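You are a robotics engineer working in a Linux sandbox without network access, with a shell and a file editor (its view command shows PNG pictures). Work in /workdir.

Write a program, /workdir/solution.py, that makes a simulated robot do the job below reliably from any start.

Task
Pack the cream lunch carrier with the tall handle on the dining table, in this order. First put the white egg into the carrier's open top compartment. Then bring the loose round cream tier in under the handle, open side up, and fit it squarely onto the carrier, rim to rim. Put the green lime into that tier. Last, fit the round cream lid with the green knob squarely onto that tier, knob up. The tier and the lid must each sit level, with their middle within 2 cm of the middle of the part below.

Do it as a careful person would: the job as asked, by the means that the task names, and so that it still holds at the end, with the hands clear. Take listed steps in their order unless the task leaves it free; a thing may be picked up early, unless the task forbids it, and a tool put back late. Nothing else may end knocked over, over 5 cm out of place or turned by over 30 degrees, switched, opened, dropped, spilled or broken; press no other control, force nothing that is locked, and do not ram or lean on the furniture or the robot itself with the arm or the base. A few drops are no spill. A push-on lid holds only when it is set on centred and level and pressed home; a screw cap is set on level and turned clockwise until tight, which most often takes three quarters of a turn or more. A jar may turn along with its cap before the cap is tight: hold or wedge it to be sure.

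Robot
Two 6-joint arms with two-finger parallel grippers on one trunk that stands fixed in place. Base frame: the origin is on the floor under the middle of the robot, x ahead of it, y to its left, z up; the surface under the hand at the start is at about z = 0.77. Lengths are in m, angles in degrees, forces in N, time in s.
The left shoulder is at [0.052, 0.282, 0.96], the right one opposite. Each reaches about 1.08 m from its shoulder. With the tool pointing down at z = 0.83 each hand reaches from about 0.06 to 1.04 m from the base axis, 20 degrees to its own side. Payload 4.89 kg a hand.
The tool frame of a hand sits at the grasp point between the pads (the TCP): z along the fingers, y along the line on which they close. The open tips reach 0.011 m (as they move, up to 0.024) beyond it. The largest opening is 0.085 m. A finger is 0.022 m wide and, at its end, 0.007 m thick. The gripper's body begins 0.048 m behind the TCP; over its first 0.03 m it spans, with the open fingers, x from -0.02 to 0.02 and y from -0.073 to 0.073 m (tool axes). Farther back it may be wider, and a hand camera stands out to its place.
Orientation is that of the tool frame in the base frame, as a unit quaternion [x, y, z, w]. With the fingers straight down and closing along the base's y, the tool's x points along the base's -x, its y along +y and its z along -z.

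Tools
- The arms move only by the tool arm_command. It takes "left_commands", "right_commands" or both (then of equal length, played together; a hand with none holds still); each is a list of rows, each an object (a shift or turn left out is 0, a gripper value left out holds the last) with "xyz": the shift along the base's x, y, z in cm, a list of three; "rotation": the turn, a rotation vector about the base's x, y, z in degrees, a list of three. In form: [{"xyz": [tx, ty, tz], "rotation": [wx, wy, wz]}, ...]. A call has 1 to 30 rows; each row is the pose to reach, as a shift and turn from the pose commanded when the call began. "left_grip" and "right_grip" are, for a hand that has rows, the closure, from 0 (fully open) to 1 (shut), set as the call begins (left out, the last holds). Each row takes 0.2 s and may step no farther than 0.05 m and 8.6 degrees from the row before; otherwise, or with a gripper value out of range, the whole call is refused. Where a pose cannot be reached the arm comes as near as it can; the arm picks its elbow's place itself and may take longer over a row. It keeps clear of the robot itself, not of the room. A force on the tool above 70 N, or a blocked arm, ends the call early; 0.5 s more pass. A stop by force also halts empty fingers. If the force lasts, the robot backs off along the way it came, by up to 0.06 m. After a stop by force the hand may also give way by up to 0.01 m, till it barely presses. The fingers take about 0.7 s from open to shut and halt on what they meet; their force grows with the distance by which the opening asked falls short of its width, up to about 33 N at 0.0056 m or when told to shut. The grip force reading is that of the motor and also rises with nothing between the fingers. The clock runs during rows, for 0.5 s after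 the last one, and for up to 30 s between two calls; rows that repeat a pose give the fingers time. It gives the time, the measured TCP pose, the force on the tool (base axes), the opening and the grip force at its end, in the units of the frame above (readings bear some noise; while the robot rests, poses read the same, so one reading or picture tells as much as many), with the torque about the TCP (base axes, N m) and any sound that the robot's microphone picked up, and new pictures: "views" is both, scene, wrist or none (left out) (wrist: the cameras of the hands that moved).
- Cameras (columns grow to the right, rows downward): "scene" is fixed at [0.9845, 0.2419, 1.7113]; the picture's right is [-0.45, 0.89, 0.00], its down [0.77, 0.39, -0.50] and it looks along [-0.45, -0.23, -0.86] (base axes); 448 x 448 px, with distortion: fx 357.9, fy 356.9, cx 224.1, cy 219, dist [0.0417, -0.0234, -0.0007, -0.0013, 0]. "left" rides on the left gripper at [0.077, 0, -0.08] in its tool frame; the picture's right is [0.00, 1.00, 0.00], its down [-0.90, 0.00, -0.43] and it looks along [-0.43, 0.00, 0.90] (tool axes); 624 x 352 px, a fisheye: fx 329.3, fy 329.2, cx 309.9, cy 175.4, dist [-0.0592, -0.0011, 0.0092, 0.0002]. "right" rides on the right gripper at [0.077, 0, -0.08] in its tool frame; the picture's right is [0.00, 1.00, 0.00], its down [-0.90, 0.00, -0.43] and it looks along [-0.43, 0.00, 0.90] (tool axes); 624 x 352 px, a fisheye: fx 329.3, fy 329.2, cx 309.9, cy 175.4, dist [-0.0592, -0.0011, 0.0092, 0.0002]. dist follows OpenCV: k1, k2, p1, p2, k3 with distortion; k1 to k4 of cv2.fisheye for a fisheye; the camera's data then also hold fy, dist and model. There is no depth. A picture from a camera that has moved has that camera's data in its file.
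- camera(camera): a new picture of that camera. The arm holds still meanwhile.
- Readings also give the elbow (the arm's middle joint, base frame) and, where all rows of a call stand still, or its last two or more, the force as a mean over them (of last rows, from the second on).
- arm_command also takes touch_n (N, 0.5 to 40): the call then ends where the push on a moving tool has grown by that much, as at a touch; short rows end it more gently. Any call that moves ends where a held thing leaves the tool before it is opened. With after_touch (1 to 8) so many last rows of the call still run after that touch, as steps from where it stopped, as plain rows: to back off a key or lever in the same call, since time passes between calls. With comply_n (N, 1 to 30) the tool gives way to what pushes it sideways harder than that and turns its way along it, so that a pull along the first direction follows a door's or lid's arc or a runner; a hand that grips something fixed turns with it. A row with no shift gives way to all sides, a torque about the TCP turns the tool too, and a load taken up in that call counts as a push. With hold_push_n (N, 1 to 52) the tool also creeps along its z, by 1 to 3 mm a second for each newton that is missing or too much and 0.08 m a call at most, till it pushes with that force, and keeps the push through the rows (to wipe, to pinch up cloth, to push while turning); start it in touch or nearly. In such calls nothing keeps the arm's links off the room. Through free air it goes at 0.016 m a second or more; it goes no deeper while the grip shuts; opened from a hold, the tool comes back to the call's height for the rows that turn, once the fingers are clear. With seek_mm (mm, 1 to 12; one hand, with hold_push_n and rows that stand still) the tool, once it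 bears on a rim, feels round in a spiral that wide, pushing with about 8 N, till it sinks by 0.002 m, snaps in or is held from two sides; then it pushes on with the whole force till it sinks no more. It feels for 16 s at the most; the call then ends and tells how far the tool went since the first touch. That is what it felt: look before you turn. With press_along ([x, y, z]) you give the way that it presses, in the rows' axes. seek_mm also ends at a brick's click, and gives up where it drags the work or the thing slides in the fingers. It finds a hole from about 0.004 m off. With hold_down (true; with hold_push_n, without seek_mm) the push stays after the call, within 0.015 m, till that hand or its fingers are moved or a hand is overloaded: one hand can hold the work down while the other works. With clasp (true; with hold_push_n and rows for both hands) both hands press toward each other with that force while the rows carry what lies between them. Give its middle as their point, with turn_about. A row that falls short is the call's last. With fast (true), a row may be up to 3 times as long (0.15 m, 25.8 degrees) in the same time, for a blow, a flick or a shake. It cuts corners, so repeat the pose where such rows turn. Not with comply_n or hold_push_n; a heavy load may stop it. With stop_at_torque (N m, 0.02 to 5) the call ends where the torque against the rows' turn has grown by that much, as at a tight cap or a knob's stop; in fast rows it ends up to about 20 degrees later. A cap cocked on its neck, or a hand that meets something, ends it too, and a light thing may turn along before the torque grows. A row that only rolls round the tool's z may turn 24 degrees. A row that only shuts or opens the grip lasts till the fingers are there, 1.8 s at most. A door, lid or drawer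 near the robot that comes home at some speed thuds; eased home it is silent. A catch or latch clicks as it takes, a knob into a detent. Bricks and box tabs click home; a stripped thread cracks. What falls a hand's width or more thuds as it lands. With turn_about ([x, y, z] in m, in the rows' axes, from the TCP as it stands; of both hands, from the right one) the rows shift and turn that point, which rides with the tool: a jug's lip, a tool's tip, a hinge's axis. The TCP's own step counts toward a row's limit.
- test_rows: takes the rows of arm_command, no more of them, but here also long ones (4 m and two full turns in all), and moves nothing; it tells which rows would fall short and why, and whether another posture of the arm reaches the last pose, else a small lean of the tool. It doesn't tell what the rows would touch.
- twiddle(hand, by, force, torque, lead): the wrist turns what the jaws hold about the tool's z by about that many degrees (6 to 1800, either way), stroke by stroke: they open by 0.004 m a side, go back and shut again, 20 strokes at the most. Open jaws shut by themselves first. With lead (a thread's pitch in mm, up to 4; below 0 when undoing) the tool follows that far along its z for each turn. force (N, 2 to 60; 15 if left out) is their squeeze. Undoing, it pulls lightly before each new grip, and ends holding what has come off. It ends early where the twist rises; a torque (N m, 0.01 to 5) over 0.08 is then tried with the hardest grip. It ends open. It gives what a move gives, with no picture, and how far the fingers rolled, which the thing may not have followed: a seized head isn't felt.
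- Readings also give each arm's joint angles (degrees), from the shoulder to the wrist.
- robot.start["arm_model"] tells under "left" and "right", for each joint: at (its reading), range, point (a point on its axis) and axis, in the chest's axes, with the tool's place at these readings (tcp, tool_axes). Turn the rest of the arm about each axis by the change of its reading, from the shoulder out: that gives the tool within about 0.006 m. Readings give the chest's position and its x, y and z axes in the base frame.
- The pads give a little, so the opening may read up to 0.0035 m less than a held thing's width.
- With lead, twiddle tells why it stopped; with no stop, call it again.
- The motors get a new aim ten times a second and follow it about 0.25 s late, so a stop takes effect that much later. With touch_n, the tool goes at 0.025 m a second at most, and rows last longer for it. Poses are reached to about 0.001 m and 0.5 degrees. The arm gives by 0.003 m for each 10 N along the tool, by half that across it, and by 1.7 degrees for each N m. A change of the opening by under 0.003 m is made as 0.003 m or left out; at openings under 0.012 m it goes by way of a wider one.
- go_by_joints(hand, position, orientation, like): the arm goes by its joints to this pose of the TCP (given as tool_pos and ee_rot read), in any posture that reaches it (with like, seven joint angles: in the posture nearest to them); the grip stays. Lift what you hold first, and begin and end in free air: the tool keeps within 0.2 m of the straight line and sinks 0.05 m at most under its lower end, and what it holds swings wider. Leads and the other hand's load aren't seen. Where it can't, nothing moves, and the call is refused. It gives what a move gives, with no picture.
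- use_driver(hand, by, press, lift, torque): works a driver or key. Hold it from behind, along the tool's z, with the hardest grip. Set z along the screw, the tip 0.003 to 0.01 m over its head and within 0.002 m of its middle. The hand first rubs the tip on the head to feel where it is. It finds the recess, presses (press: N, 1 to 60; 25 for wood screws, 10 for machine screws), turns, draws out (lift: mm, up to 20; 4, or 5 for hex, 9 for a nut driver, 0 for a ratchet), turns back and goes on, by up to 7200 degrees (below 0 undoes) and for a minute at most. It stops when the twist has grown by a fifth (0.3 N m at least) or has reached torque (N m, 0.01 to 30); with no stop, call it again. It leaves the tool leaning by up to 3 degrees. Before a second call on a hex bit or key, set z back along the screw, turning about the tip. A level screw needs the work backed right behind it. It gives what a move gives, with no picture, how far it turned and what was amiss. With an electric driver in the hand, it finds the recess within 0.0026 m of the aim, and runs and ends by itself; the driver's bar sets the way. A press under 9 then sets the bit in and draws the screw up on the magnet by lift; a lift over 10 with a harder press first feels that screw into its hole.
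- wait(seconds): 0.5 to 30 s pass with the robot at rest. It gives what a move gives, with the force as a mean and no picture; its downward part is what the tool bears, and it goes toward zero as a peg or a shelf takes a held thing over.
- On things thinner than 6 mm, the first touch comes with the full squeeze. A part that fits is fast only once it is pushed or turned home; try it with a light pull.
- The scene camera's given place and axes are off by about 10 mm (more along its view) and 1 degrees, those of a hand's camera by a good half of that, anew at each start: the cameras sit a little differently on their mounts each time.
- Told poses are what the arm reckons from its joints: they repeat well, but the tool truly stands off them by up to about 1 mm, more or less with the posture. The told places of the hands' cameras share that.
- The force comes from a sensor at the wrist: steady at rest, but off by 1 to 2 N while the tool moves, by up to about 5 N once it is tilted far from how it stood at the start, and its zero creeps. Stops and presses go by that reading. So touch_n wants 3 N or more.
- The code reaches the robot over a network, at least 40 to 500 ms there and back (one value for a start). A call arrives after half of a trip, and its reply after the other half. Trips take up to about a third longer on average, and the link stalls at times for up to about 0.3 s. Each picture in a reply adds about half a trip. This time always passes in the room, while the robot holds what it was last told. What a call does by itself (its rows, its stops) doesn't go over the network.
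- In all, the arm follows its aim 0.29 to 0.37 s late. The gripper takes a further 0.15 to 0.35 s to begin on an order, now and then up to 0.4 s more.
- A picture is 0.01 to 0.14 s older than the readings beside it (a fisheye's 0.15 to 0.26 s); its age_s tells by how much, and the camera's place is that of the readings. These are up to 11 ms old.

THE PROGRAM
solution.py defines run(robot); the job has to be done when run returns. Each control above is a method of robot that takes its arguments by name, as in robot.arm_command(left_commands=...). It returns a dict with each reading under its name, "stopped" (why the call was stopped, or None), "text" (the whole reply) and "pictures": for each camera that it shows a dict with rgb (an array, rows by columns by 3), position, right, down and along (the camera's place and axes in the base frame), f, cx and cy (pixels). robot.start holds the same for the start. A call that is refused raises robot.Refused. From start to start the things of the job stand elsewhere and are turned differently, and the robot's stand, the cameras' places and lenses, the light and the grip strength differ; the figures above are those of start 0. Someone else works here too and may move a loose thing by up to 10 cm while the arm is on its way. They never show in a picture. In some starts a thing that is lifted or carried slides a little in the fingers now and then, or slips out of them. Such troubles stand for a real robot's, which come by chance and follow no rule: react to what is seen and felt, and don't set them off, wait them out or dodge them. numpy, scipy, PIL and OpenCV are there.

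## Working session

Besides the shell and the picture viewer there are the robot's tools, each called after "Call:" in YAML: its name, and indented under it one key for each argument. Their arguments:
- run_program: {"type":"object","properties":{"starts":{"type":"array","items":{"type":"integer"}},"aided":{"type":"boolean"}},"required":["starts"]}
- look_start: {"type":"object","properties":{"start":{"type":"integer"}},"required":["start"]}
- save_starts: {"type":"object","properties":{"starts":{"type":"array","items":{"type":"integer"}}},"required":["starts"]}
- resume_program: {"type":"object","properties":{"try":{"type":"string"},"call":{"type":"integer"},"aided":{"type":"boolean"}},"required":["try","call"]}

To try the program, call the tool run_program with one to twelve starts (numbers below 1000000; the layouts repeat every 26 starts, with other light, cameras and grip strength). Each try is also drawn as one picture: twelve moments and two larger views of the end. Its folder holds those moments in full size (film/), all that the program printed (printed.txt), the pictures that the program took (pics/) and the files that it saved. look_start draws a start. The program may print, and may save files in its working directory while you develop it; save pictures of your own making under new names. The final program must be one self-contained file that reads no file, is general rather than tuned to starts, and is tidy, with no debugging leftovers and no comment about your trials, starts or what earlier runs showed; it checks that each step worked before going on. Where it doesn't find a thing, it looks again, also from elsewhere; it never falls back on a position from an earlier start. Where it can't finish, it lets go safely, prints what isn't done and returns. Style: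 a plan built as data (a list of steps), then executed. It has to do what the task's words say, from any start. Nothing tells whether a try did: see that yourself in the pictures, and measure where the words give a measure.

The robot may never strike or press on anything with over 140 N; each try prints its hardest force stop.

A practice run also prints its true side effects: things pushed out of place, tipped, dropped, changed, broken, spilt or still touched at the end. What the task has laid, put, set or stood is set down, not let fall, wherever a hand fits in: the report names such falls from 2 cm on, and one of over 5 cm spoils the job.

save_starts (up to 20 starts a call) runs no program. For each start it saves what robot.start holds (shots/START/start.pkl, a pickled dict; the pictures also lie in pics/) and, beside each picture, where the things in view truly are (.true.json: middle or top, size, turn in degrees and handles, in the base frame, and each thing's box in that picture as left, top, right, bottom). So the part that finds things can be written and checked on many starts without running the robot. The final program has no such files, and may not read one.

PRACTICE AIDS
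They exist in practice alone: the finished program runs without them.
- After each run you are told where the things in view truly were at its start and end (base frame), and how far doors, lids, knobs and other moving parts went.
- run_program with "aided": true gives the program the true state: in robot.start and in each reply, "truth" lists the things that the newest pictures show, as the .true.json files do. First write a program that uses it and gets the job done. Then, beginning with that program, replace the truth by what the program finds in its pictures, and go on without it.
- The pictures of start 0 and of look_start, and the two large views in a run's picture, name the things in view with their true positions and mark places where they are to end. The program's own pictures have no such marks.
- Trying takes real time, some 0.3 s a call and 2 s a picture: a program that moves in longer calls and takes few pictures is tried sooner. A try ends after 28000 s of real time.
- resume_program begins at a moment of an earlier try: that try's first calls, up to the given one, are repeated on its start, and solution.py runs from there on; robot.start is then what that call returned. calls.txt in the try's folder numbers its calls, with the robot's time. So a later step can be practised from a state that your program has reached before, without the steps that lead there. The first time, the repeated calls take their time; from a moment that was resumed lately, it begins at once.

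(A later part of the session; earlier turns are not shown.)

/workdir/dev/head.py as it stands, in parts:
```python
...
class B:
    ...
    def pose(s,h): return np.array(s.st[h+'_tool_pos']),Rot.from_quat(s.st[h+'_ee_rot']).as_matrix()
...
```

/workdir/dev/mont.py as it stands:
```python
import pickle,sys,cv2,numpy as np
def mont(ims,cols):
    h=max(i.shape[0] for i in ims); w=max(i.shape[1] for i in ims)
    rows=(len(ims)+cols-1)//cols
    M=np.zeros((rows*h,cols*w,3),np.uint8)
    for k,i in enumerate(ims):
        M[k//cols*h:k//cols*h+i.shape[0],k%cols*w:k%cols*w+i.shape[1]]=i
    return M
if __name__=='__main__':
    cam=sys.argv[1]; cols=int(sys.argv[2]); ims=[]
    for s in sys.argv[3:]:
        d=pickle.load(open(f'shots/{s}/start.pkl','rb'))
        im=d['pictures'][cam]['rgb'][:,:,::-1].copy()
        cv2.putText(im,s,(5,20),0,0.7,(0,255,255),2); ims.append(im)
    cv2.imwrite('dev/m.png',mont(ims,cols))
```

View /workdir/dev/m.png

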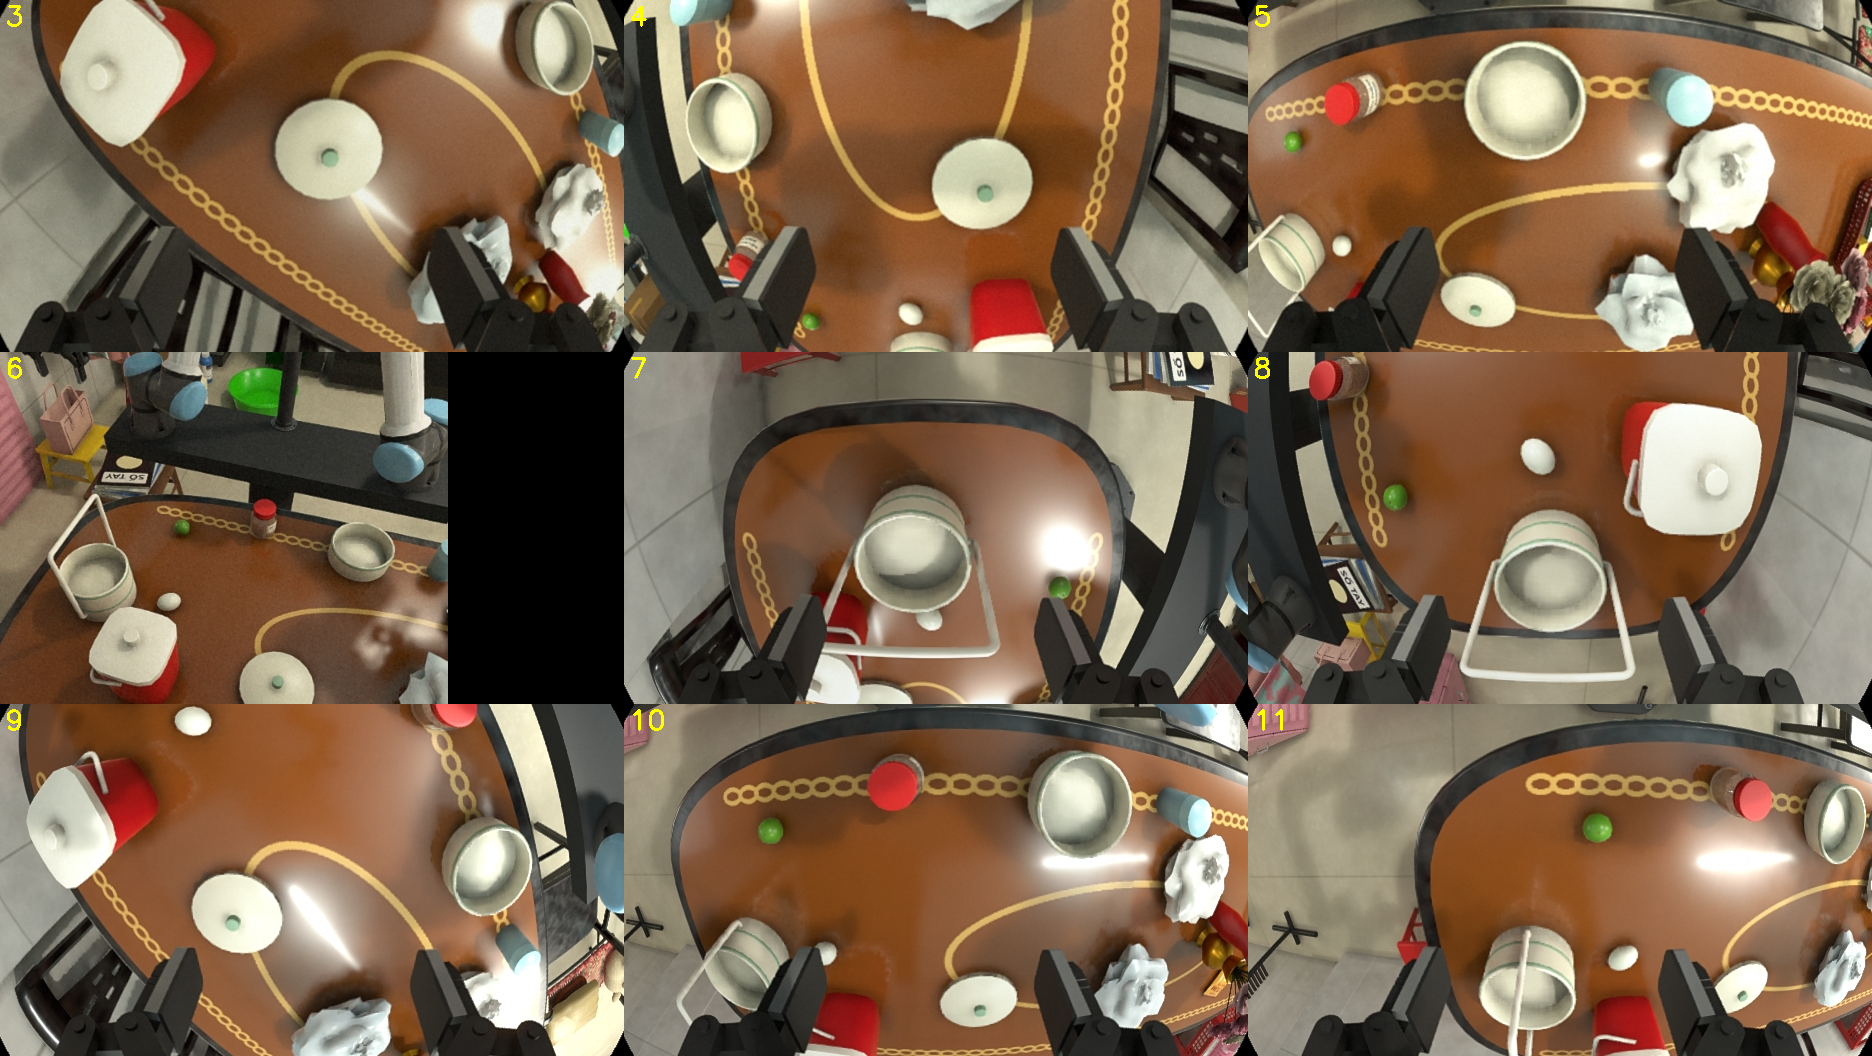

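```bash
cd /workdir; mkdir -p dev/parts; cat > dev/parts/a_base.py <<'E'
"""Pack the lunch carrier: egg, tier, lime, lid.

The things are found by fitting their shapes to the hand cameras' pictures.  Grasps and
ways are checked against a model of the arm and a map of what stands on the table.  All
that goes into the carrier is brought in from the side, under the handle.
"""
from dataclasses import dataclass, field
from itertools import product

import cv2
import numpy as np
from scipy import ndimage
from scipy.spatial.transform import Rotation

# Sizes in metres.  Heights within a thing count from its foot.
TABLE = 0.77
TIER_RADIUS, TIER_BORE, TIER_HEIGHT, TIER_FLOOR, TIER_FOOT = 0.078, 0.072, 0.059, 0.010, 0.005
BASE_HEIGHT = 0.054
POST_OFFSET, BAR_HEIGHT, ROD_RADIUS = 0.0925, 0.263, 0.004
LID_RADIUS, LID_PLUG, KNOB_RADIUS, KNOB_FOOT, KNOB_TOP = 0.079, 0.006, 0.012, 0.031, 0.045
EGG_HALF = np.array([0.029, 0.021, 0.0195])
LIME_HALF = np.array([0.0208, 0.0208, 0.019])
FULL_OPENING = 0.085
UP = np.array([0.0, 0.0, 1.0])


class Setback(Exception):
    """A move or a check didn't come out as meant."""


# ------------------------------------------------------------------ geometry

def unit(v):
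    return v / np.maximum(np.linalg.norm(v, axis=-1, keepdims=True), 1e-12)


def turn(rotvec):
    return Rotation.from_rotvec(rotvec).as_matrix()


def heading(degrees):
    return np.array([np.cos(np.radians(degrees)), np.sin(np.radians(degrees)), 0.0])


def bearing(v):
    return np.degrees(np.arctan2(v[..., 1], v[..., 0]))


def wrap(degrees):
    return (degrees + 180.0) % 360.0 - 180.0


@dataclass
class Pose:
    """A place and axes (as columns)."""
    at: np.ndarray
    axes: np.ndarray = field(default_factory=lambda: np.eye(3))

    def __call__(self, points):
        return points @ self.axes.T + self.at

    def __matmul__(self, other):
        return Pose(self(other.at), self.axes @ other.axes)

    def inverse(self):
        return Pose(-self.at @ self.axes, self.axes.T)

    def nudged(self, change):
        return Pose(self.at + change[:3], turn(change[3:]) @ self.axes)

    @property
    def yaw(self):
        return bearing(self.axes[:, 0])

    @property
    def tilt(self):
        return np.degrees(np.arccos(np.clip(self.axes[2, 2], -1.0, 1.0)))


def upright(at, yaw=0.0):
    return Pose(np.array(at, float), turn(np.radians(yaw) * UP))


def ring(radius, height, count=48):
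    a = np.arange(count) * 2 * np.pi / count
    return np.column_stack([radius * np.cos(a), radius * np.sin(a), np.full(count, height)])


def lathe(profile, count=48):
    return np.vstack([ring(radius, height, count) for radius, height in profile])


def ovoid(half):
    a = np.radians(np.arange(-85, 86, 10))
    return lathe(zip(np.cos(a), np.sin(a)), 32) * half + half[2] * UP


E
cat > dev/parts/b_hand.py <<'E'
# ------------------------------------------------------------------ the hand's shape

def finger_reach(opening):
    """How far the finger tips stand out beyond the TCP."""
    return -0.0332 + np.sqrt(0.0575 ** 2 - (opening / 2 - 0.0055) ** 2)


def hand_balls(opening):
    """Balls (x, y, z, radius; tool axes) that fill the hand: first the pads, then the rest."""
    tip, side = finger_reach(opening), opening / 2
    knuckle = np.array([side + 0.025, tip - 0.051])
    crank = np.array([0.055 + 0.08 * opening, tip - 0.099])
    pads, links = [], []
    for s, x in product((-1, 1), (-1, 1)):
        pads += [(0.007 * x, s * (side + 0.0035), tip - back, 0.004) for back in (0.004, 0.013, 0.022)]
        links += [(0.006 * x, s * (side + 0.006), tip - 0.034, 0.007),
                  (0.011 * x, s * (side + 0.007), tip - 0.047, 0.008),
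                  (0.008 * x, s * (side * 0.6 + 0.010), tip - 0.066, 0.012)]
        links += [(0.006 * x, s * y, z, 0.008) for y, z in np.linspace(knuckle, crank, 4)]
    body = [(0, y, z, 0.021) for y in (-0.024, 0, 0.024) for z in (-0.070, -0.088)]
    body += [(0, 0, z, 0.041) for z in (-0.120, -0.145, -0.170, -0.195)]
    camera = [(0.083, 0, -0.092, 0.025), (0.052, 0, -0.108, 0.012)]
    return np.array(pads + links + body + camera)


PAD_BALLS = 12


E
cat > dev/parts/c_see.py <<'E'
# ------------------------------------------------------------------ pictures and shapes

class View:
    """One picture.  `mount` is the error of the camera's told place, shared by its pictures."""

    def __init__(self, picture, mount, tool, opening):
        self.lens, self.mount, self.tool = picture, mount, tool
        self.told = Pose(np.array(picture["position"]),
                         np.column_stack([picture[k] for k in ("right", "down", "along")]))
        rgb = cv2.GaussianBlur(picture["rgb"].astype(np.float32), (0, 0), 0.7)
        red, green, blue = cv2.split(rgb)
        bright = max(float(np.percentile(red, 70)), 60.0)
        hue = (green + blue) / (2 * red + 20)
        self.layers = {
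            "cream": (green + blue - red) / (1.6 * bright),
            "cream hue": np.clip((hue - 0.5) / 0.3, 0, 1) * np.clip(green / (0.25 * bright) - 1, 0, 1),
            "green": (green - red) / (0.5 * bright),
            "green hue": np.clip(((green - red) / (green + red + 20) + 0.02) / 0.1, 0, 1),
            "lime hue": np.clip((green - np.maximum(red, 1.3 * blue)) / (green + 20) / 0.15, 0, 1),
            "wood": ((blue < 0.58 * red) & (green > 0.40 * red) & (green < 0.88 * red)
                     & (green > 1.15 * blue) & (red > 0.2 * bright)).astype(np.float32),
            "open": self.beside_fingers(red.shape, opening),
        }

    def beside_fingers(self, size, opening):
        """The part of the picture that the hand's own fingers leave free."""
        mask = np.ones(size, np.float32)
        balls = hand_balls(opening)
        balls = balls[balls[:, 2] > -0.055]
        places = self.tool(balls[:, :3])
        radii = (balls[:, 3] + 0.004) * self.lens["f"] / np.linalg.norm(places - self.eye, axis=1)
        for (u, v), radius in zip(self.project(places), radii):
            cv2.circle(mask, (int(u), int(v)), int(radius), 0.0, -1)
        return mask

    def frame(self, mount=None):
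        mount = self.mount if mount is None else mount
        return self.told @ Pose(mount[:3], turn(mount[3:]))

    @property
    def eye(self):
        return self.frame().at

    def project(self, points, mount=None):
        local = self.frame(mount).inverse()(points)
        side = np.hypot(local[..., 0], local[..., 1]) + 1e-9
        angle = np.minimum(np.arctan2(side, local[..., 2]), 1.4)
        k, a2 = self.lens["dist"], angle * angle
        scale = angle * (1 + a2 * (k[0] + a2 * (k[1] + a2 * (k[2] + a2 * k[3])))) / side
        return (local[..., :2] * scale[..., None] * (self.lens["f"], self.lens["fy"])
                + (self.lens["cx"], self.lens["cy"]))

    def sample(self, layer, pixels):
        """A layer's values at a table of pixels; 0 outside the picture."""
        return cv2.remap(self.layers[layer], pixels.astype(np.float32), None, cv2.INTER_LINEAR)

    def shows(self, pixels, border=4):
        rows, columns = self.layers["open"].shape
        inside = np.all((pixels > border) & (pixels < (columns - border, rows - border)), axis=-1)
        return inside & (self.sample("open", pixels[None])[0] > 0.5)


@dataclass
class Outline:
    """The silhouette of a convex part, brighter in `layer` than what lies around it."""
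    cloud: np.ndarray
    layer: str
    hue: str
    count: int = 48
    above: float = -1.0

    def lines(self, eye):
        ray = unit(self.cloud.mean(0) - eye)
        across = unit(np.cross(ray, (0.31, 0.53, 0.05)))
        rays = self.cloud - eye
        flat = rays @ np.column_stack([across, np.cross(ray, across)]) / (rays @ ray)[:, None]
        order = cv2.convexHull(flat.astype(np.float32) * 100, returnPoints=False)[:, 0]
        order = np.append(order, order[0])
        way = np.append(0, np.cumsum(np.linalg.norm(np.diff(unit(rays[order]), axis=0), axis=1)))
        stops = (np.arange(self.count) + 0.5) / self.count * way[-1]
        points, ahead, behind = (
            np.column_stack([np.interp((stops + shift) % way[-1], way, c) for c in self.cloud[order].T])
            for shift in (0.0, way[-1] / 100, -way[-1] / 100))
        keep = points[:, 2] > self.above
        return points[keep], unit(ahead - behind)[keep]

    def evidence(self, profile, scale, rough):
        """The step from inside to outside along each profile."""
        step = profile(self.hue if rough else self.layer, -1.25) - profile(self.hue if rough else self.layer, 1.25)
        return step if rough else step * np.clip(profile(self.hue, -2.0) * 2, 0, 1)


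@dataclass
class Stripe:
    """A narrow band; one that runs `round_wall` shows only on the side of the camera."""
    points: np.ndarray
    along: np.ndarray
    half_width: float
    layer: str
    round_wall: bool = False

    def lines(self, eye):
        keep = np.ones(len(self.points), bool)
        if self.round_wall:
            keep = np.sum(unit(eye - self.points) * unit(self.points * (1, 1, 0)), axis=1) > 0.1
        return self.points[keep], self.along[keep]

    def evidence(self, profile, scale, rough):
        """How far the band stands out from both of its sides along each profile."""
        half = self.half_width * scale
        left = profile(self.layer, -0.5 * half) - profile(self.layer, -half - 1.5)
        right = profile(self.layer, 0.5 * half) - profile(self.layer, half + 1.5)
        return np.sqrt(np.maximum(left, 0) * np.maximum(right, 0))


def green_band(height):
    points = ring(0.0770, height)
    return Stripe(points, np.cross(UP, unit(points * (1, 1, 0))), 0.0022, "green", round_wall=True)


def handle_rods():
    heights, spans = np.linspace(0.09, 0.245, 12), np.linspace(-0.075, 0.075, 12)
    posts = [(s * POST_OFFSET, 0, z) for s in (-1, 1) for z in heights]
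    bar = [(x, 0, BAR_HEIGHT) for x in spans]
    return Stripe(np.array(posts + bar), np.array([UP] * len(posts) + [heading(0)] * len(bar)),
                  ROD_RADIUS, "cream")


@dataclass
class Shape:
    """How a thing looks: its features, the first being its main outline."""
    name: str
    features: list
    radius: float
    height: float
    yaws: tuple = (0.0,)


TIER_TOP = [(0.0776, 0.054), (0.0758, TIER_HEIGHT)]
TIER_CLOUD = lathe([(0.0758, TIER_FOOT)] + TIER_TOP)
LID_CLOUD = lathe([(0.0786, LID_PLUG), (0.0786, 0.017), (0.045, 0.027), (KNOB_RADIUS, KNOB_FOOT)])
KNOB = Outline(lathe([(KNOB_RADIUS, KNOB_FOOT), (KNOB_RADIUS, KNOB_TOP - 0.001)], 24), "green", "green hue", 16)
COMPARTMENT_FOOT = BASE_HEIGHT - TIER_FOOT
CARRIER_CLOUD = np.vstack([ring(0.0758, 0.0), lathe(TIER_TOP) + COMPARTMENT_FOOT * UP])

EGG = Shape("egg", [Outline(ovoid(EGG_HALF), "cream", "cream hue", 32)], 0.024, 0.039, (0.0, 60.0, 120.0))
LIME = Shape("lime", [Outline(ovoid(LIME_HALF), "green", "lime hue", 32)], 0.021, 0.038)
TIER = Shape("tier", [Outline(TIER_CLOUD, "cream", "cream hue"), green_band(0.054)], TIER_RADIUS, TIER_HEIGHT)
LID = Shape("lid", [Outline(LID_CLOUD, "cream", "cream hue"), KNOB], LID_RADIUS, 0.03)
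CARRIER = Shape("carrier", [Outline(CARRIER_CLOUD, "cream", "cream hue"), green_band(0.049),
                            green_band(COMPARTMENT_FOOT + 0.054)], TIER_RADIUS, 0.108)
HANDLE = Shape("handle", [handle_rods()], POST_OFFSET, BAR_HEIGHT)


# ------------------------------------------------------------------ fitting shapes to pictures

ON_TABLE = np.array([0.05, 0.05, 1e-5, 1e-5, 1e-5, 1.0])
ANYHOW = np.array([0.02, 0.02, 0.02, 0.2, 0.2, 1e-5])


@dataclass
class Edges:
    """Points of a shape, and where in one picture they were seen."""
    view: View
    points: np.ndarray
    seen: np.ndarray
    normals: np.ndarray
    weights: np.ndarray
    features: np.ndarray

    def misses(self, pose, mount=None):
        return np.sum((self.view.project(pose(self.points), mount) - self.seen) * self.normals, axis=1)


def find_edges(shape, pose, view, reach):
    """Search across each of the shape's lines, `reach` metres to either side."""
    eye = pose.inverse()(view.eye)
    found = []
    for index, feature in enumerate(shape.features):
        points, along = feature.lines(eye)
        if not len(points):
            continue
        pixels = view.project(pose(points))
        keep = view.shows(pixels)
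        if not keep.any():
            continue
        points, along, pixels = points[keep], along[keep], pixels[keep]
        normals = unit(view.project(pose(points + 1e-4 * along)) - pixels) @ np.array([[0, 1], [-1, 0]])
        if isinstance(feature, Outline):
            inward = view.project(pose(points + 0.01 * (feature.cloud.mean(0) - points))) - pixels
            normals *= -np.sign(np.sum(normals * inward, axis=1))[:, None]
        scale = view.lens["f"] / np.linalg.norm(points - eye, axis=1)[:, None]
        offsets = np.linspace(-1, 1, 33) * np.maximum(reach * scale, 2.0)

        def profile(layer, shift):
            return view.sample(layer, pixels[:, None] + (offsets + shift)[..., None] * normals[:, None])

        evidence = feature.evidence(profile, scale, rough=reach > 0.004)
        best = np.argmax(evidence * (1 - 0.4 * np.linspace(-1, 1, 33) ** 2), axis=1)
        rows = np.arange(len(best))
        peak = evidence[rows, best]
        crest = np.maximum(evidence - 0.6 * peak[:, None], 0) * (np.abs(np.arange(33) - best[:, None]) <= 10)
        crest *= np.abs(offsets - offsets[rows, best][:, None]) < np.maximum(2.0, 0.002 * scale)
        offset = np.sum(crest * offsets, axis=1) / np.maximum(crest.sum(axis=1), 1e-9)
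        weights = np.clip((peak - 0.04) / 0.08, 0, 1) * (best > 0) * (best < 32)
        found.append((points, pixels + offset[:, None] * normals, normals, weights, np.full(len(best), index)))
    return Edges(view, *map(np.concatenate, zip(*found))) if found else None


@dataclass
class Sighting:
    """A shape's pose as some pictures give it; `slack` is how far it may be from `guess`."""
    shape: Shape
    pose: Pose
    views: list
    slack: np.ndarray
    guess: Pose = None
    edges: list = None

    def measure(self, reach):
        self.guess = self.guess or self.pose
        self.edges = [e for e in (find_edges(self.shape, self.pose, v, reach) for v in self.views) if e]

    def fit(self, reaches=(0.016, 0.008, 0.0035, 0.002)):
        for reach in reaches:
            self.measure(reach)
            adjust([self], reach)
        return self

    def support(self, feature=None):
        """The share of the lines in view at which an edge lies, and their number."""
        hits = [np.zeros(0)]
        for e in self.edges:
            tolerance = np.maximum(1.3, 0.0012 * e.view.lens["f"] / np.linalg.norm(e.view.eye - self.pose.at))
            hit = e.weights * (np.abs(e.misses(self.pose)) < tolerance)
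            hits.append(hit if feature is None else hit[e.features == feature])
        hits = np.concatenate(hits)
        return hits.sum() / (len(hits) + 2), len(hits)


MOUNT_SLACK = np.array([0.005] * 3 + [0.01] * 3)


def adjust(sightings, reach, mounts=()):
    """Robust least squares on the sightings' poses and, if given, the cameras' mounts."""
    steps = np.eye(6) * 1e-5
    size = 6 * (len(sightings) + len(mounts))
    for _ in range(3):
        normal, pull = np.zeros((size, size)), np.zeros(size)

        def hold(first, strayed, slack):
            columns = np.arange(first, first + 6)
            normal[columns, columns] += slack ** -2.0
            pull[columns] -= strayed * slack ** -2.0

        for k, mount in enumerate(mounts):
            hold(6 * k, mount, MOUNT_SLACK)
        for k, s in enumerate(sightings, len(mounts)):
            twist = Rotation.from_matrix(s.pose.axes @ s.guess.axes.T).as_rotvec()
            hold(6 * k, np.append(s.pose.at - s.guess.at, twist), s.slack)
            nudged = [s.pose.nudged(step) for step in steps]
            for e in s.edges:
                misses = e.misses(s.pose)
                slopes, columns = [e.misses(pose) for pose in nudged], list(range(6 * k, 6 * k + 6))
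                for m, mount in enumerate(mounts):
                    if mount is e.view.mount:
                        slopes += [e.misses(s.pose, mount + step) for step in steps]
                        columns += range(6 * m, 6 * m + 6)
                slopes = (np.array(slopes) - misses) / 1e-5
                spread = max(0.6, 0.3 * reach * e.view.lens["f"] / np.linalg.norm(e.view.eye - s.pose.at))
                weights = e.weights / (spread ** 2 + misses ** 2)
                normal[np.ix_(columns, columns)] += (slopes * weights) @ slopes.T
                pull[columns] -= slopes @ (weights * misses)
        changes = np.linalg.solve(normal, pull).reshape(-1, 6)
        for mount, change in zip(mounts, changes):
            mount += change
        for s, change in zip(sightings, changes[len(mounts):]):
            s.pose = s.pose.nudged(change)


def likely_places(shape, views, low, high, foot, count):
    """The places within a box at which the pictures agree on a patch of the shape's colour and size."""
    cell = 0.004
    rim = shape.radius + 0.02
    xs, ys = (np.arange(a - rim, b + rim, cell) for a, b in zip(low, high))
    plane = np.stack(np.broadcast_arrays(xs[:, None], ys, foot + shape.height / 2), axis=-1)
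    colour, cover = 0.0, 0.0
    for view in views:
        pixels = view.project(plane)
        shown = view.sample("open", pixels)
        colour = colour + shown * view.sample(shape.features[0].hue, pixels)
        cover = cover + shown
    colour = (colour / np.maximum(cover, 0.5)).astype(np.float32)
    cover = np.minimum(cover, 1).astype(np.float32)
    span = np.arange(-round(rim / cell), round(rim / cell) + 1) * cell
    distance = np.hypot(span[:, None], span)

    def mean(zone):
        zone = zone.astype(np.float32) / zone.sum()
        return cv2.filter2D(colour, -1, zone) / np.maximum(cv2.filter2D(cover, -1, zone), 0.5)

    score = mean(distance < shape.radius) - 0.7 * mean((distance > shape.radius + 0.004) & (distance < rim))
    peaks = np.argwhere((score == ndimage.maximum_filter(score, 11)) & (score > 0.2))
    peaks = sorted(peaks, key=lambda p: -score[tuple(p)])[:count]
    return [np.array([xs[i], ys[j], foot]) for i, j in peaks]


def spot(shape, views, low, high, foot=TABLE, count=6):
    """Sightings of an upright shape within a box, the best supported first."""
    sightings = []
    for at in likely_places(shape, views, low, high, foot, count):
        tries = [Sighting(shape, upright(at, yaw), views, ON_TABLE).fit((0.016, 0.008, 0.0035))
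                 for yaw in shape.yaws]
        sightings.append(max(tries, key=merit))
    return sorted(sightings, key=merit, reverse=True)


def merit(sighting):
    """How well a sighting is borne out: its outline has to be, and its marks where in view."""
    shares = [sighting.support(k) for k in range(len(sighting.shape.features))]
    outline, lines = shares[0]
    marks = [share for share, count in shares[1:] if count >= 6]
    return outline * min(1.0, lines / 16) * (0.4 + 0.6 * min(1.0, 1.5 * np.mean(marks)) if marks else 1.0)


E
cat > dev/lib.py <<'E'
import glob,pickle,sys,types,time,cv2,numpy as np
sys.path.insert(0,'/workdir/dev')
from mont import mont
src=''.join(open(f).read() for f in sorted(glob.glob('/workdir/dev/parts/*.py')))
S=types.ModuleType('S'); sys.modules['S']=S
open('/workdir/dev/all.py','w').write(src)
exec(compile(src,'/workdir/dev/all.py','exec'),S.__dict__)
from scipy.spatial.transform import Rotation as Rot
np.set_printoptions(precision=4,suppress=True,linewidth=170)
def mkview(l,mounts):
    c,pic,st,tr=l[:4]
    tool=S.Pose(np.array(st[c+'_tool_pos']),Rot.from_quat(st[c+'_ee_rot']).as_matrix())
    return S.View(pic,mounts[c],tool,st[c+'_grip_width'])
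NAMES={'egg':'duck egg','lime':'lime','tier':'lunch carrier tier','lid':'lunch carrier lid','carrier':'lunch carrier'}
def truth(L):
    T={}
    for l in L:
        for t in l[3] or []:
            if 'centre' not in t: continue
            n=t['name']
            if n=='lunch carrier tier' and abs(t['centre'][2]-0.848)<0.003: n='comp'
            T[n]=t
    return T
def draw(view,sightings,scale=1):
    im=cv2.resize(view.lens['rgb'][:,:,::-1].copy(),None,fx=scale,fy=scale,interpolation=cv2.INTER_CUBIC)
    m=cv2.resize(view.layers['open'],None,fx=scale,fy=scale)<0.5
    im[m]=im[m]*0.7+np.array([70,0,0])
    for s in sightings:
        for e in s.edges or []:
            if e.view is not view: continue
            px=view.project(s.pose(e.points)); ms=e.misses(s.pose)
            for p,q,w,mi in zip(px,e.seen,e.weights,ms):
                cv2.circle(im,tuple(np.round(((p+.5)*scale-.5)*16).astype(int)),20,(255,0,0) if w>0.3 and abs(mi)<1.5 else (0,0,255),-1,cv2.LINE_AA,4)
    return im
E
cat > dev/t1.py <<'E'
from lib import *
for f in sorted(glob.glob('/workdir/runs/005*/log.pkl')):
    L=pickle.load(open(f,'rb')); T=truth(L); mounts={c:np.zeros(6) for c in('left','right')}
    V=[mkview(l,mounts) for l in L[3:] if l[0]!='scene']
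    print(f); best=[]
    for sh in (S.CARRIER,S.TIER,S.LID,S.EGG,S.LIME):
        t0=time.time(); ss=S.spot(sh,V,(0.28,-0.5),(1.0,0.55)); c=np.array(T[NAMES[sh.name]]['centre'][:2])
        print('  ',sh.name,round(time.time()-t0,1),[(round(float(S.merit(s)),2),int(np.linalg.norm(s.pose.at[:2]-c)*1000)) for s in ss[:4]])
        best.append(min(ss,key=lambda s:np.linalg.norm(s.pose.at[:2]-c)))
    for r in (0.012,0.008,0.005,0.0035,0.002,0.002):
        for s in best: s.measure(r)
        S.adjust(best,r,list(mounts.values()))
    print('   mounts',mounts['left']*1000,mounts['right']*1000)
    for s in best: print('    ',s.shape.name,np.round((s.pose.at[:2]-T[NAMES[s.shape.name]]['centre'][:2])*1000,1),round(S.merit(s),2),[round(float(s.support(k)[0]),2) for k in range(len(s.shape.features))], round((s.pose.yaw-T['duck egg']['yaw']+90)%180-90) if s.shape.name=='egg' else '')
E
cd dev; python3 t1.py
```

```text
/workdir/runs/005_start104/log.pkl
   carrier 0.3 [(0.31, 9), (0.15, 696), (0.07, 772), (0.06, 894)]
   tier 0.3 [(0.15, 691), (0.14, 3), (0.13, 289), (0.11, 375)]
   lid 0.3 [(0.41, 4), (0.13, 322), (0.11, 494), (0.09, 471)]
   egg 0.5 [(0.48, 6), (0.37, 282), (0.37, 484), (0.31, 269)]
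   lime 0.1 [(0.47, 7)]
   mounts [-3.7643 -3.903   5.1483  0.0518  1.5046  0.8787] [ 1.6686  6.4718 -1.5285 -2.2263  4.6239  1.8406]
     carrier [ 0.1 -0.4] 0.73 [0.73, 0.84, 0.87] 
     tier [-0.4  0.2] 0.82 [0.82, 0.78] 
     lid [0.3 0.1] 0.81 [0.81, 0.96] 
     egg [-0.2 -0.1] 0.95 [0.95] 0
     lime [-0.4  0.3] 0.91 [0.91] 
/workdir/runs/005_start105/log.pkl
   carrier 0.3 [(0.56, 0), (0.19, 560), (0.08, 794), (0.05, 421)]
   tier 0.3 [(0.44, 557), (0.35, 2), (0.19, 407), (0.12, 420)]
   lid 0.3 [(0.58, 4), (0.21, 428), (0.15, 409), (0.14, 434)]
   egg 0.5 [(0.67, 0), (0.51, 327), (0.38, 660), (0.34, 240)]
   lime 0.1 [(0.93, 0)]
   mounts [ 0.4773 -4.6999 -1.6818  0.2749  5.7766 -5.7765] [  6.9863   3.8819   0.1971   8.8361 -13.64     0.58  ]
     carrier [1.7 0.3] 0.11 [0.16, 0.37, 0.25] 
     tier [-0.3  0.9] 0.61 [0.7, 0.53] 
     lid [2.4 0.9] 0.86 [0.86, 0.94] 
     egg [ 0.7 -0.3] 0.93 [0.93] -1
     lime [-1.  0.] 0.95 [0.95] 
/workdir/runs/005_start106/log.pkl
   carrier 0.3 [(0.79, 1), (0.53, 4), (0.15, 663), (0.08, 777)]
   tier 0.2 [(0.32, 2), (0.17, 660), (0.14, 426), (0.14, 355)]
   lid 0.3 [(0.68, 1), (0.17, 475), (0.13, 526), (0.1, 347)]
   egg 0.5 [(0.76, 1), (0.48, 693), (0.42, 244), (0.38, 625)]
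   lime 0.1 [(0.71, 2)]
   mounts [ 0.6024  4.3197  6.9626  0.2799 -2.1978 -2.8311] [ 3.1131 -2.0257 -7.5905 -0.7289 -5.9029 -6.4467]
     carrier [0.  0.3] 0.6 [0.6, 0.89, 0.79] 
     tier [-0.7  0.7] 0.7 [0.76, 0.58] 
     lid [0.6 0.6] 0.84 [0.84, 0.98] 
     egg [-0.2  0.5] 0.95 [0.95] 0
     lime [-0.9  0.5] 0.99 [0.99] 
/workdir/runs/005_start107/log.pkl
   carrier 0.3 [(0.22, 2), (0.17, 597), (0.12, 477), (0.09, 885)]
   tier 0.3 [(0.28, 6), (0.16, 454), (0.14, 606), (0.13, 419)]
   lid 0.3 [(0.58, 2), (0.13, 484), (0.12, 456), (0.09, 511)]
   egg 0.5 [(0.59, 2), (0.48, 478), (0.34, 558), (0.31, 543)]
   lime 0.1 [(0.55, 4)]
   mounts [  4.0048  -5.3999  -5.1372  -7.5354 -11.2896  11.6635] [ -0.6821   6.1404 -13.0227   3.9943   7.8566   5.3055]
     carrier [-2.3  0.3] 0.0 [0.0, 0.0, 0.0] 
     tier [-0.9  1. ] 0.29 [0.34, 0.51] 
     lid [-0.7 -0.1] 0.84 [0.84, 0.97] 
     egg [-1.7 -0.1] 0.98 [0.98] 0
     lime [-1.2  0.2] 0.99 [0.99] 
/workdir/runs/005_start108/log.pkl
   carrier 0.3 [(0.22, 6), (0.12, 663), (0.09, 770), (0.05, 886)]
   tier 0.3 [(0.29, 3), (0.23, 667), (0.13, 308), (0.12, 354)]
   lid 0.3 [(0.44, 5), (0.14, 316), (0.14, 518), (0.11, 307)]
   egg 0.5 [(0.55, 3), (0.5, 520), (0.42, 459), (0.37, 439)]
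   lime 0.1 [(0.56, 2)]
   mounts [  2.0945  -1.322    0.728  -13.2178   4.0703  -2.7508] [ 0.2937 -3.7013 -8.0972 -0.6294  0.9224 -6.2287]
     carrier [ 0.1 -1.1] 0.48 [0.54, 0.65, 0.46] 
     tier [-0.3  0. ] 0.07 [0.15, 0.08] 
     lid [ 0.2 -0.1] 0.83 [0.83, 0.87] 
     egg [-0.2 -0.7] 0.96 [0.96] -1
     lime [-0.6 -1. ] 0.99 [0.99] 
/workdir/runs/005_start109/log.pkl
   carrier 0.3 [(0.31, 1), (0.2, 697), (0.08, 432), (0.06, 884)]
   tier 0.2 [(0.36, 6), (0.32, 692), (0.17, 458), (0.13, 385)]
   lid 0.3 [(0.47, 5), (0.19, 434), (0.15, 457), (0.13, 418)]
   egg 0.5 [(0.65, 4), (0.46, 149), (0.36, 556), (0.33, 540)]
   lime 0.1 [(0.62, 1)]
   mounts [ -3.9575  -2.8923  -3.2046  -4.0364  -0.7163 -12.3901] [ 2.12   -2.407   3.6507  3.9398 -1.2963 -2.0276]
     carrier [-0.1 -0.5] 0.21 [0.26, 0.49, 0.4] 
     tier [-0.7  1.1] 0.2 [0.3, 0.31] 
     lid [1.  0.8] 0.82 [0.82, 0.97] 
     egg [-0.1 -0.1] 0.99 [0.99] 2
     lime [-0.6  0.8] 0.9 [0.9] 
```

```bash
cd /workdir/dev; python3 - <<'E'
import re
p='parts/c_see.py'; s=open(p).read()
s=s.replace("ON_TABLE = np.array([0.05, 0.05, 1e-5, 1e-5, 1e-5, 1.0])","STANDING = np.array([0.05, 0.05, 1e-5, 1e-5, 1e-5, 1e-5])\nTURNED = np.array([0.05, 0.05, 1e-5, 1e-5, 1e-5, 1.0])")
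s=s.replace("tries = [Sighting(shape, upright(at, yaw), views, ON_TABLE).fit((0.016, 0.008, 0.0035))\n                 for yaw in shape.yaws]","slack = TURNED if len(shape.yaws) > 1 else STANDING\n        tries = [Sighting(shape, upright(at, yaw), views, slack).fit() for yaw in shape.yaws]")
open(p,'w').write(s)
E
cat > t1.py <<'E'
from lib import *
ALL=[]
for f in sorted(glob.glob('/workdir/runs/005*/log.pkl')):
    L=pickle.load(open(f,'rb')); T=truth(L); mounts={c:np.zeros(6) for c in('left','right')}
    V=[mkview(l,mounts) for l in L[3:] if l[0]!='scene']
    print(f[-12:],end=' '); best=[]
    for sh in (S.CARRIER,S.TIER,S.LID,S.EGG,S.LIME):
        ss=S.spot(sh,V,(0.28,-0.5),(1.0,0.55)); c=np.array(T[NAMES[sh.name]]['centre'][:2])
        best.append(min(ss,key=lambda s:np.linalg.norm(s.pose.at[:2]-c)))
    for r in (0.012,0.008,0.005,0.0035,0.002,0.002):
        for s in best: s.measure(r)
        S.adjust(best,r,list(mounts.values()))
    print('   mounts',np.round(mounts['left']*1000,1),np.round(mounts['right']*1000,1))
    for s in best:
        ss=S.spot(s.shape,V,(0.28,-0.5),(1.0,0.55)); c=np.array(T[NAMES[s.shape.name]]['centre'][:2])
        bias=[round(float(np.mean(np.concatenate([(-e.misses(s.pose)*np.linalg.norm(e.view.eye-s.pose(e.points),axis=1)/0.329)[(e.features==k)&(e.weights>.5)&(abs(e.misses(s.pose))<1.5)] for e in s.edges]))),2) for k in range(len(s.shape.features))]
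        print('    ',s.shape.name,np.round((s.pose.at[:2]-c)*1000,1),[round(float(s.support(k)[0]),2) for k in range(len(s.shape.features))],bias,[(round(float(S.merit(s)),2),int(np.linalg.norm(s.pose.at[:2]-c)*1000)) for s in ss[:3]])
    if '106' in f: cv2.imwrite('m.png',mont([draw(v,best,1.5) for v in (V[0],V[3],V[4],V[6])],2))
E
python3 t1.py
```

```text
t104/log.pkl    mounts [-3.1 -4.5  6.  -1.4  0.2  0.2] [ 1.4  8.6 -0.7  0.6  5.   2.4]
     carrier [-0.5 -0.2] [0.78, 0.89, 0.86] [1.29, 0.33, 0.09] [(0.79, 0), (0.33, 700), (0.07, 776)]
     tier [ 1.2 -0.7] [0.67, 0.78] [1.15, 0.18] [(0.67, 1), (0.44, 695), (0.17, 305)]
     lid [0.4 0. ] [0.8, 0.97] [-0.22, -0.9] [(0.8, 0), (0.25, 491), (0.18, 375)]
     egg [ 0.2 -0. ] [0.95] [-0.07] [(0.95, 0), (0.51, 275), (0.51, 542)]
     lime [0.5 0.2] [0.91] [0.1] [(0.91, 0)]
t105/log.pkl    mounts [ 0.5 -3.7 -1.5  1.3  5.7 -5.1] [  8.5   4.6   0.6   9.7 -16.2   1.2]
     carrier [-0.4  0.9] [0.71, 0.79, 0.75] [1.36, 0.54, 0.47] [(0.73, 1), (0.32, 562), (0.2, 427)]
     tier [ 0.6 -1. ] [0.62, 0.58] [1.32, 0.4] [(0.57, 1), (0.36, 557), (0.21, 410)]
     lid [2.5 0.8] [0.85, 0.94] [-0.11, -0.94] [(0.86, 2), (0.21, 427), (0.19, 410)]
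     egg [ 0.7 -0.3] [0.93] [0.17] [(0.92, 0), (0.52, 329), (0.43, 621)]
     lime [-0.6  0.2] [0.95] [-0.03] [(0.95, 0)]
t106/log.pkl    mounts [ 0.3  3.1  7.6 -2.1 -1.9 -3.8] [ 3.4 -0.1 -6.5  1.5 -6.5 -5.2]
     carrier [-0.6  0.5] [0.82, 0.87, 0.85] [1.26, 0.19, 0.06] [(0.33, 663), (0.17, 475), (0.08, 778)]
     tier [ 0.9 -0.6] [0.68, 0.69] [1.29, 0.28] [(0.68, 1), (0.45, 657), (0.18, 350)]
     lid [0.5 0.5] [0.8, 0.98] [-0.09, -0.96] [(0.81, 0), (0.26, 475), (0.19, 430)]
     egg [-0.   0.2] [0.95] [0.15] [(0.95, 0), (0.58, 245), (0.37, 626)]
     lime [-0.1  0.5] [0.99] [0.09] [(0.99, 0)]
t107/log.pkl    mounts [ 2.9 -6.5 -5.2 -9.7 -9.7 10.9] [  0.7   6.3 -12.5   3.8   5.7   5.9]
     carrier [-3.  0.] [0.76, 0.8, 0.8] [1.13, 0.25, 0.16] [(0.78, 2), (0.76, 2), (0.29, 604)]
     tier [0.3 1. ] [0.72, 0.57] [1.34, 0.34] [(0.67, 1), (0.36, 593), (0.17, 456)]
     lid [-0.6 -0.2] [0.83, 0.97] [-0.21, -1.12] [(0.83, 0), (0.22, 479), (0.2, 460)]
     egg [-1.7 -0.1] [0.98] [0.17] [(0.98, 1), (0.48, 551), (0.43, 549)]
     lime [-1.   0.6] [0.99] [0.04] [(0.99, 1)]
t108/log.pkl    mounts [  1.5  -1.8   0.7 -14.5   5.1  -2.9] [ 0.6 -3.1 -7.8  0.2  0.5 -5.4]
     carrier [-1.  -1.8] [0.7, 0.66, 0.53] [1.28, 0.2, 0.14] [(0.64, 1), (0.3, 668), (0.1, 515)]
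     tier [ 0.8 -2. ] [0.63, 0.61] [1.32, 0.36] [(0.6, 2), (0.35, 662), (0.18, 463)]
     lid [ 0.3 -0.3] [0.84, 0.86] [-0.07, -1.11] [(0.83, 0), (0.22, 517), (0.19, 309)]
     egg [-0.2 -0.8] [0.96] [0.17] [(0.96, 0), (0.49, 146), (0.44, 443)]
     lime [-0.5 -1. ] [0.98] [0.17] [(0.98, 1)]
t109/log.pkl    mounts [ -3.2  -3.2  -2.4  -5.2  -2.  -12.7] [ 1.8 -0.6  4.5  6.  -0.7 -2.1]
     carrier [-0.6 -0.2] [0.73, 0.8, 0.72] [1.38, 0.29, 0.1] [(0.73, 0), (0.28, 692), (0.17, 436)]
     tier [ 0.9 -0.5] [0.63, 0.57] [1.08, 0.4] [(0.57, 1), (0.39, 687), (0.17, 454)]
     lid [1.1 0.8] [0.82, 0.97] [-0.08, -0.86] [(0.82, 1), (0.23, 435), (0.18, 456)]
     egg [ 0.4 -0.1] [0.99] [0.21] [(0.99, 0), (0.63, 153), (0.41, 513)]
     lime [-0.2  0.5] [0.9] [0.25] [(0.9, 0)]
```

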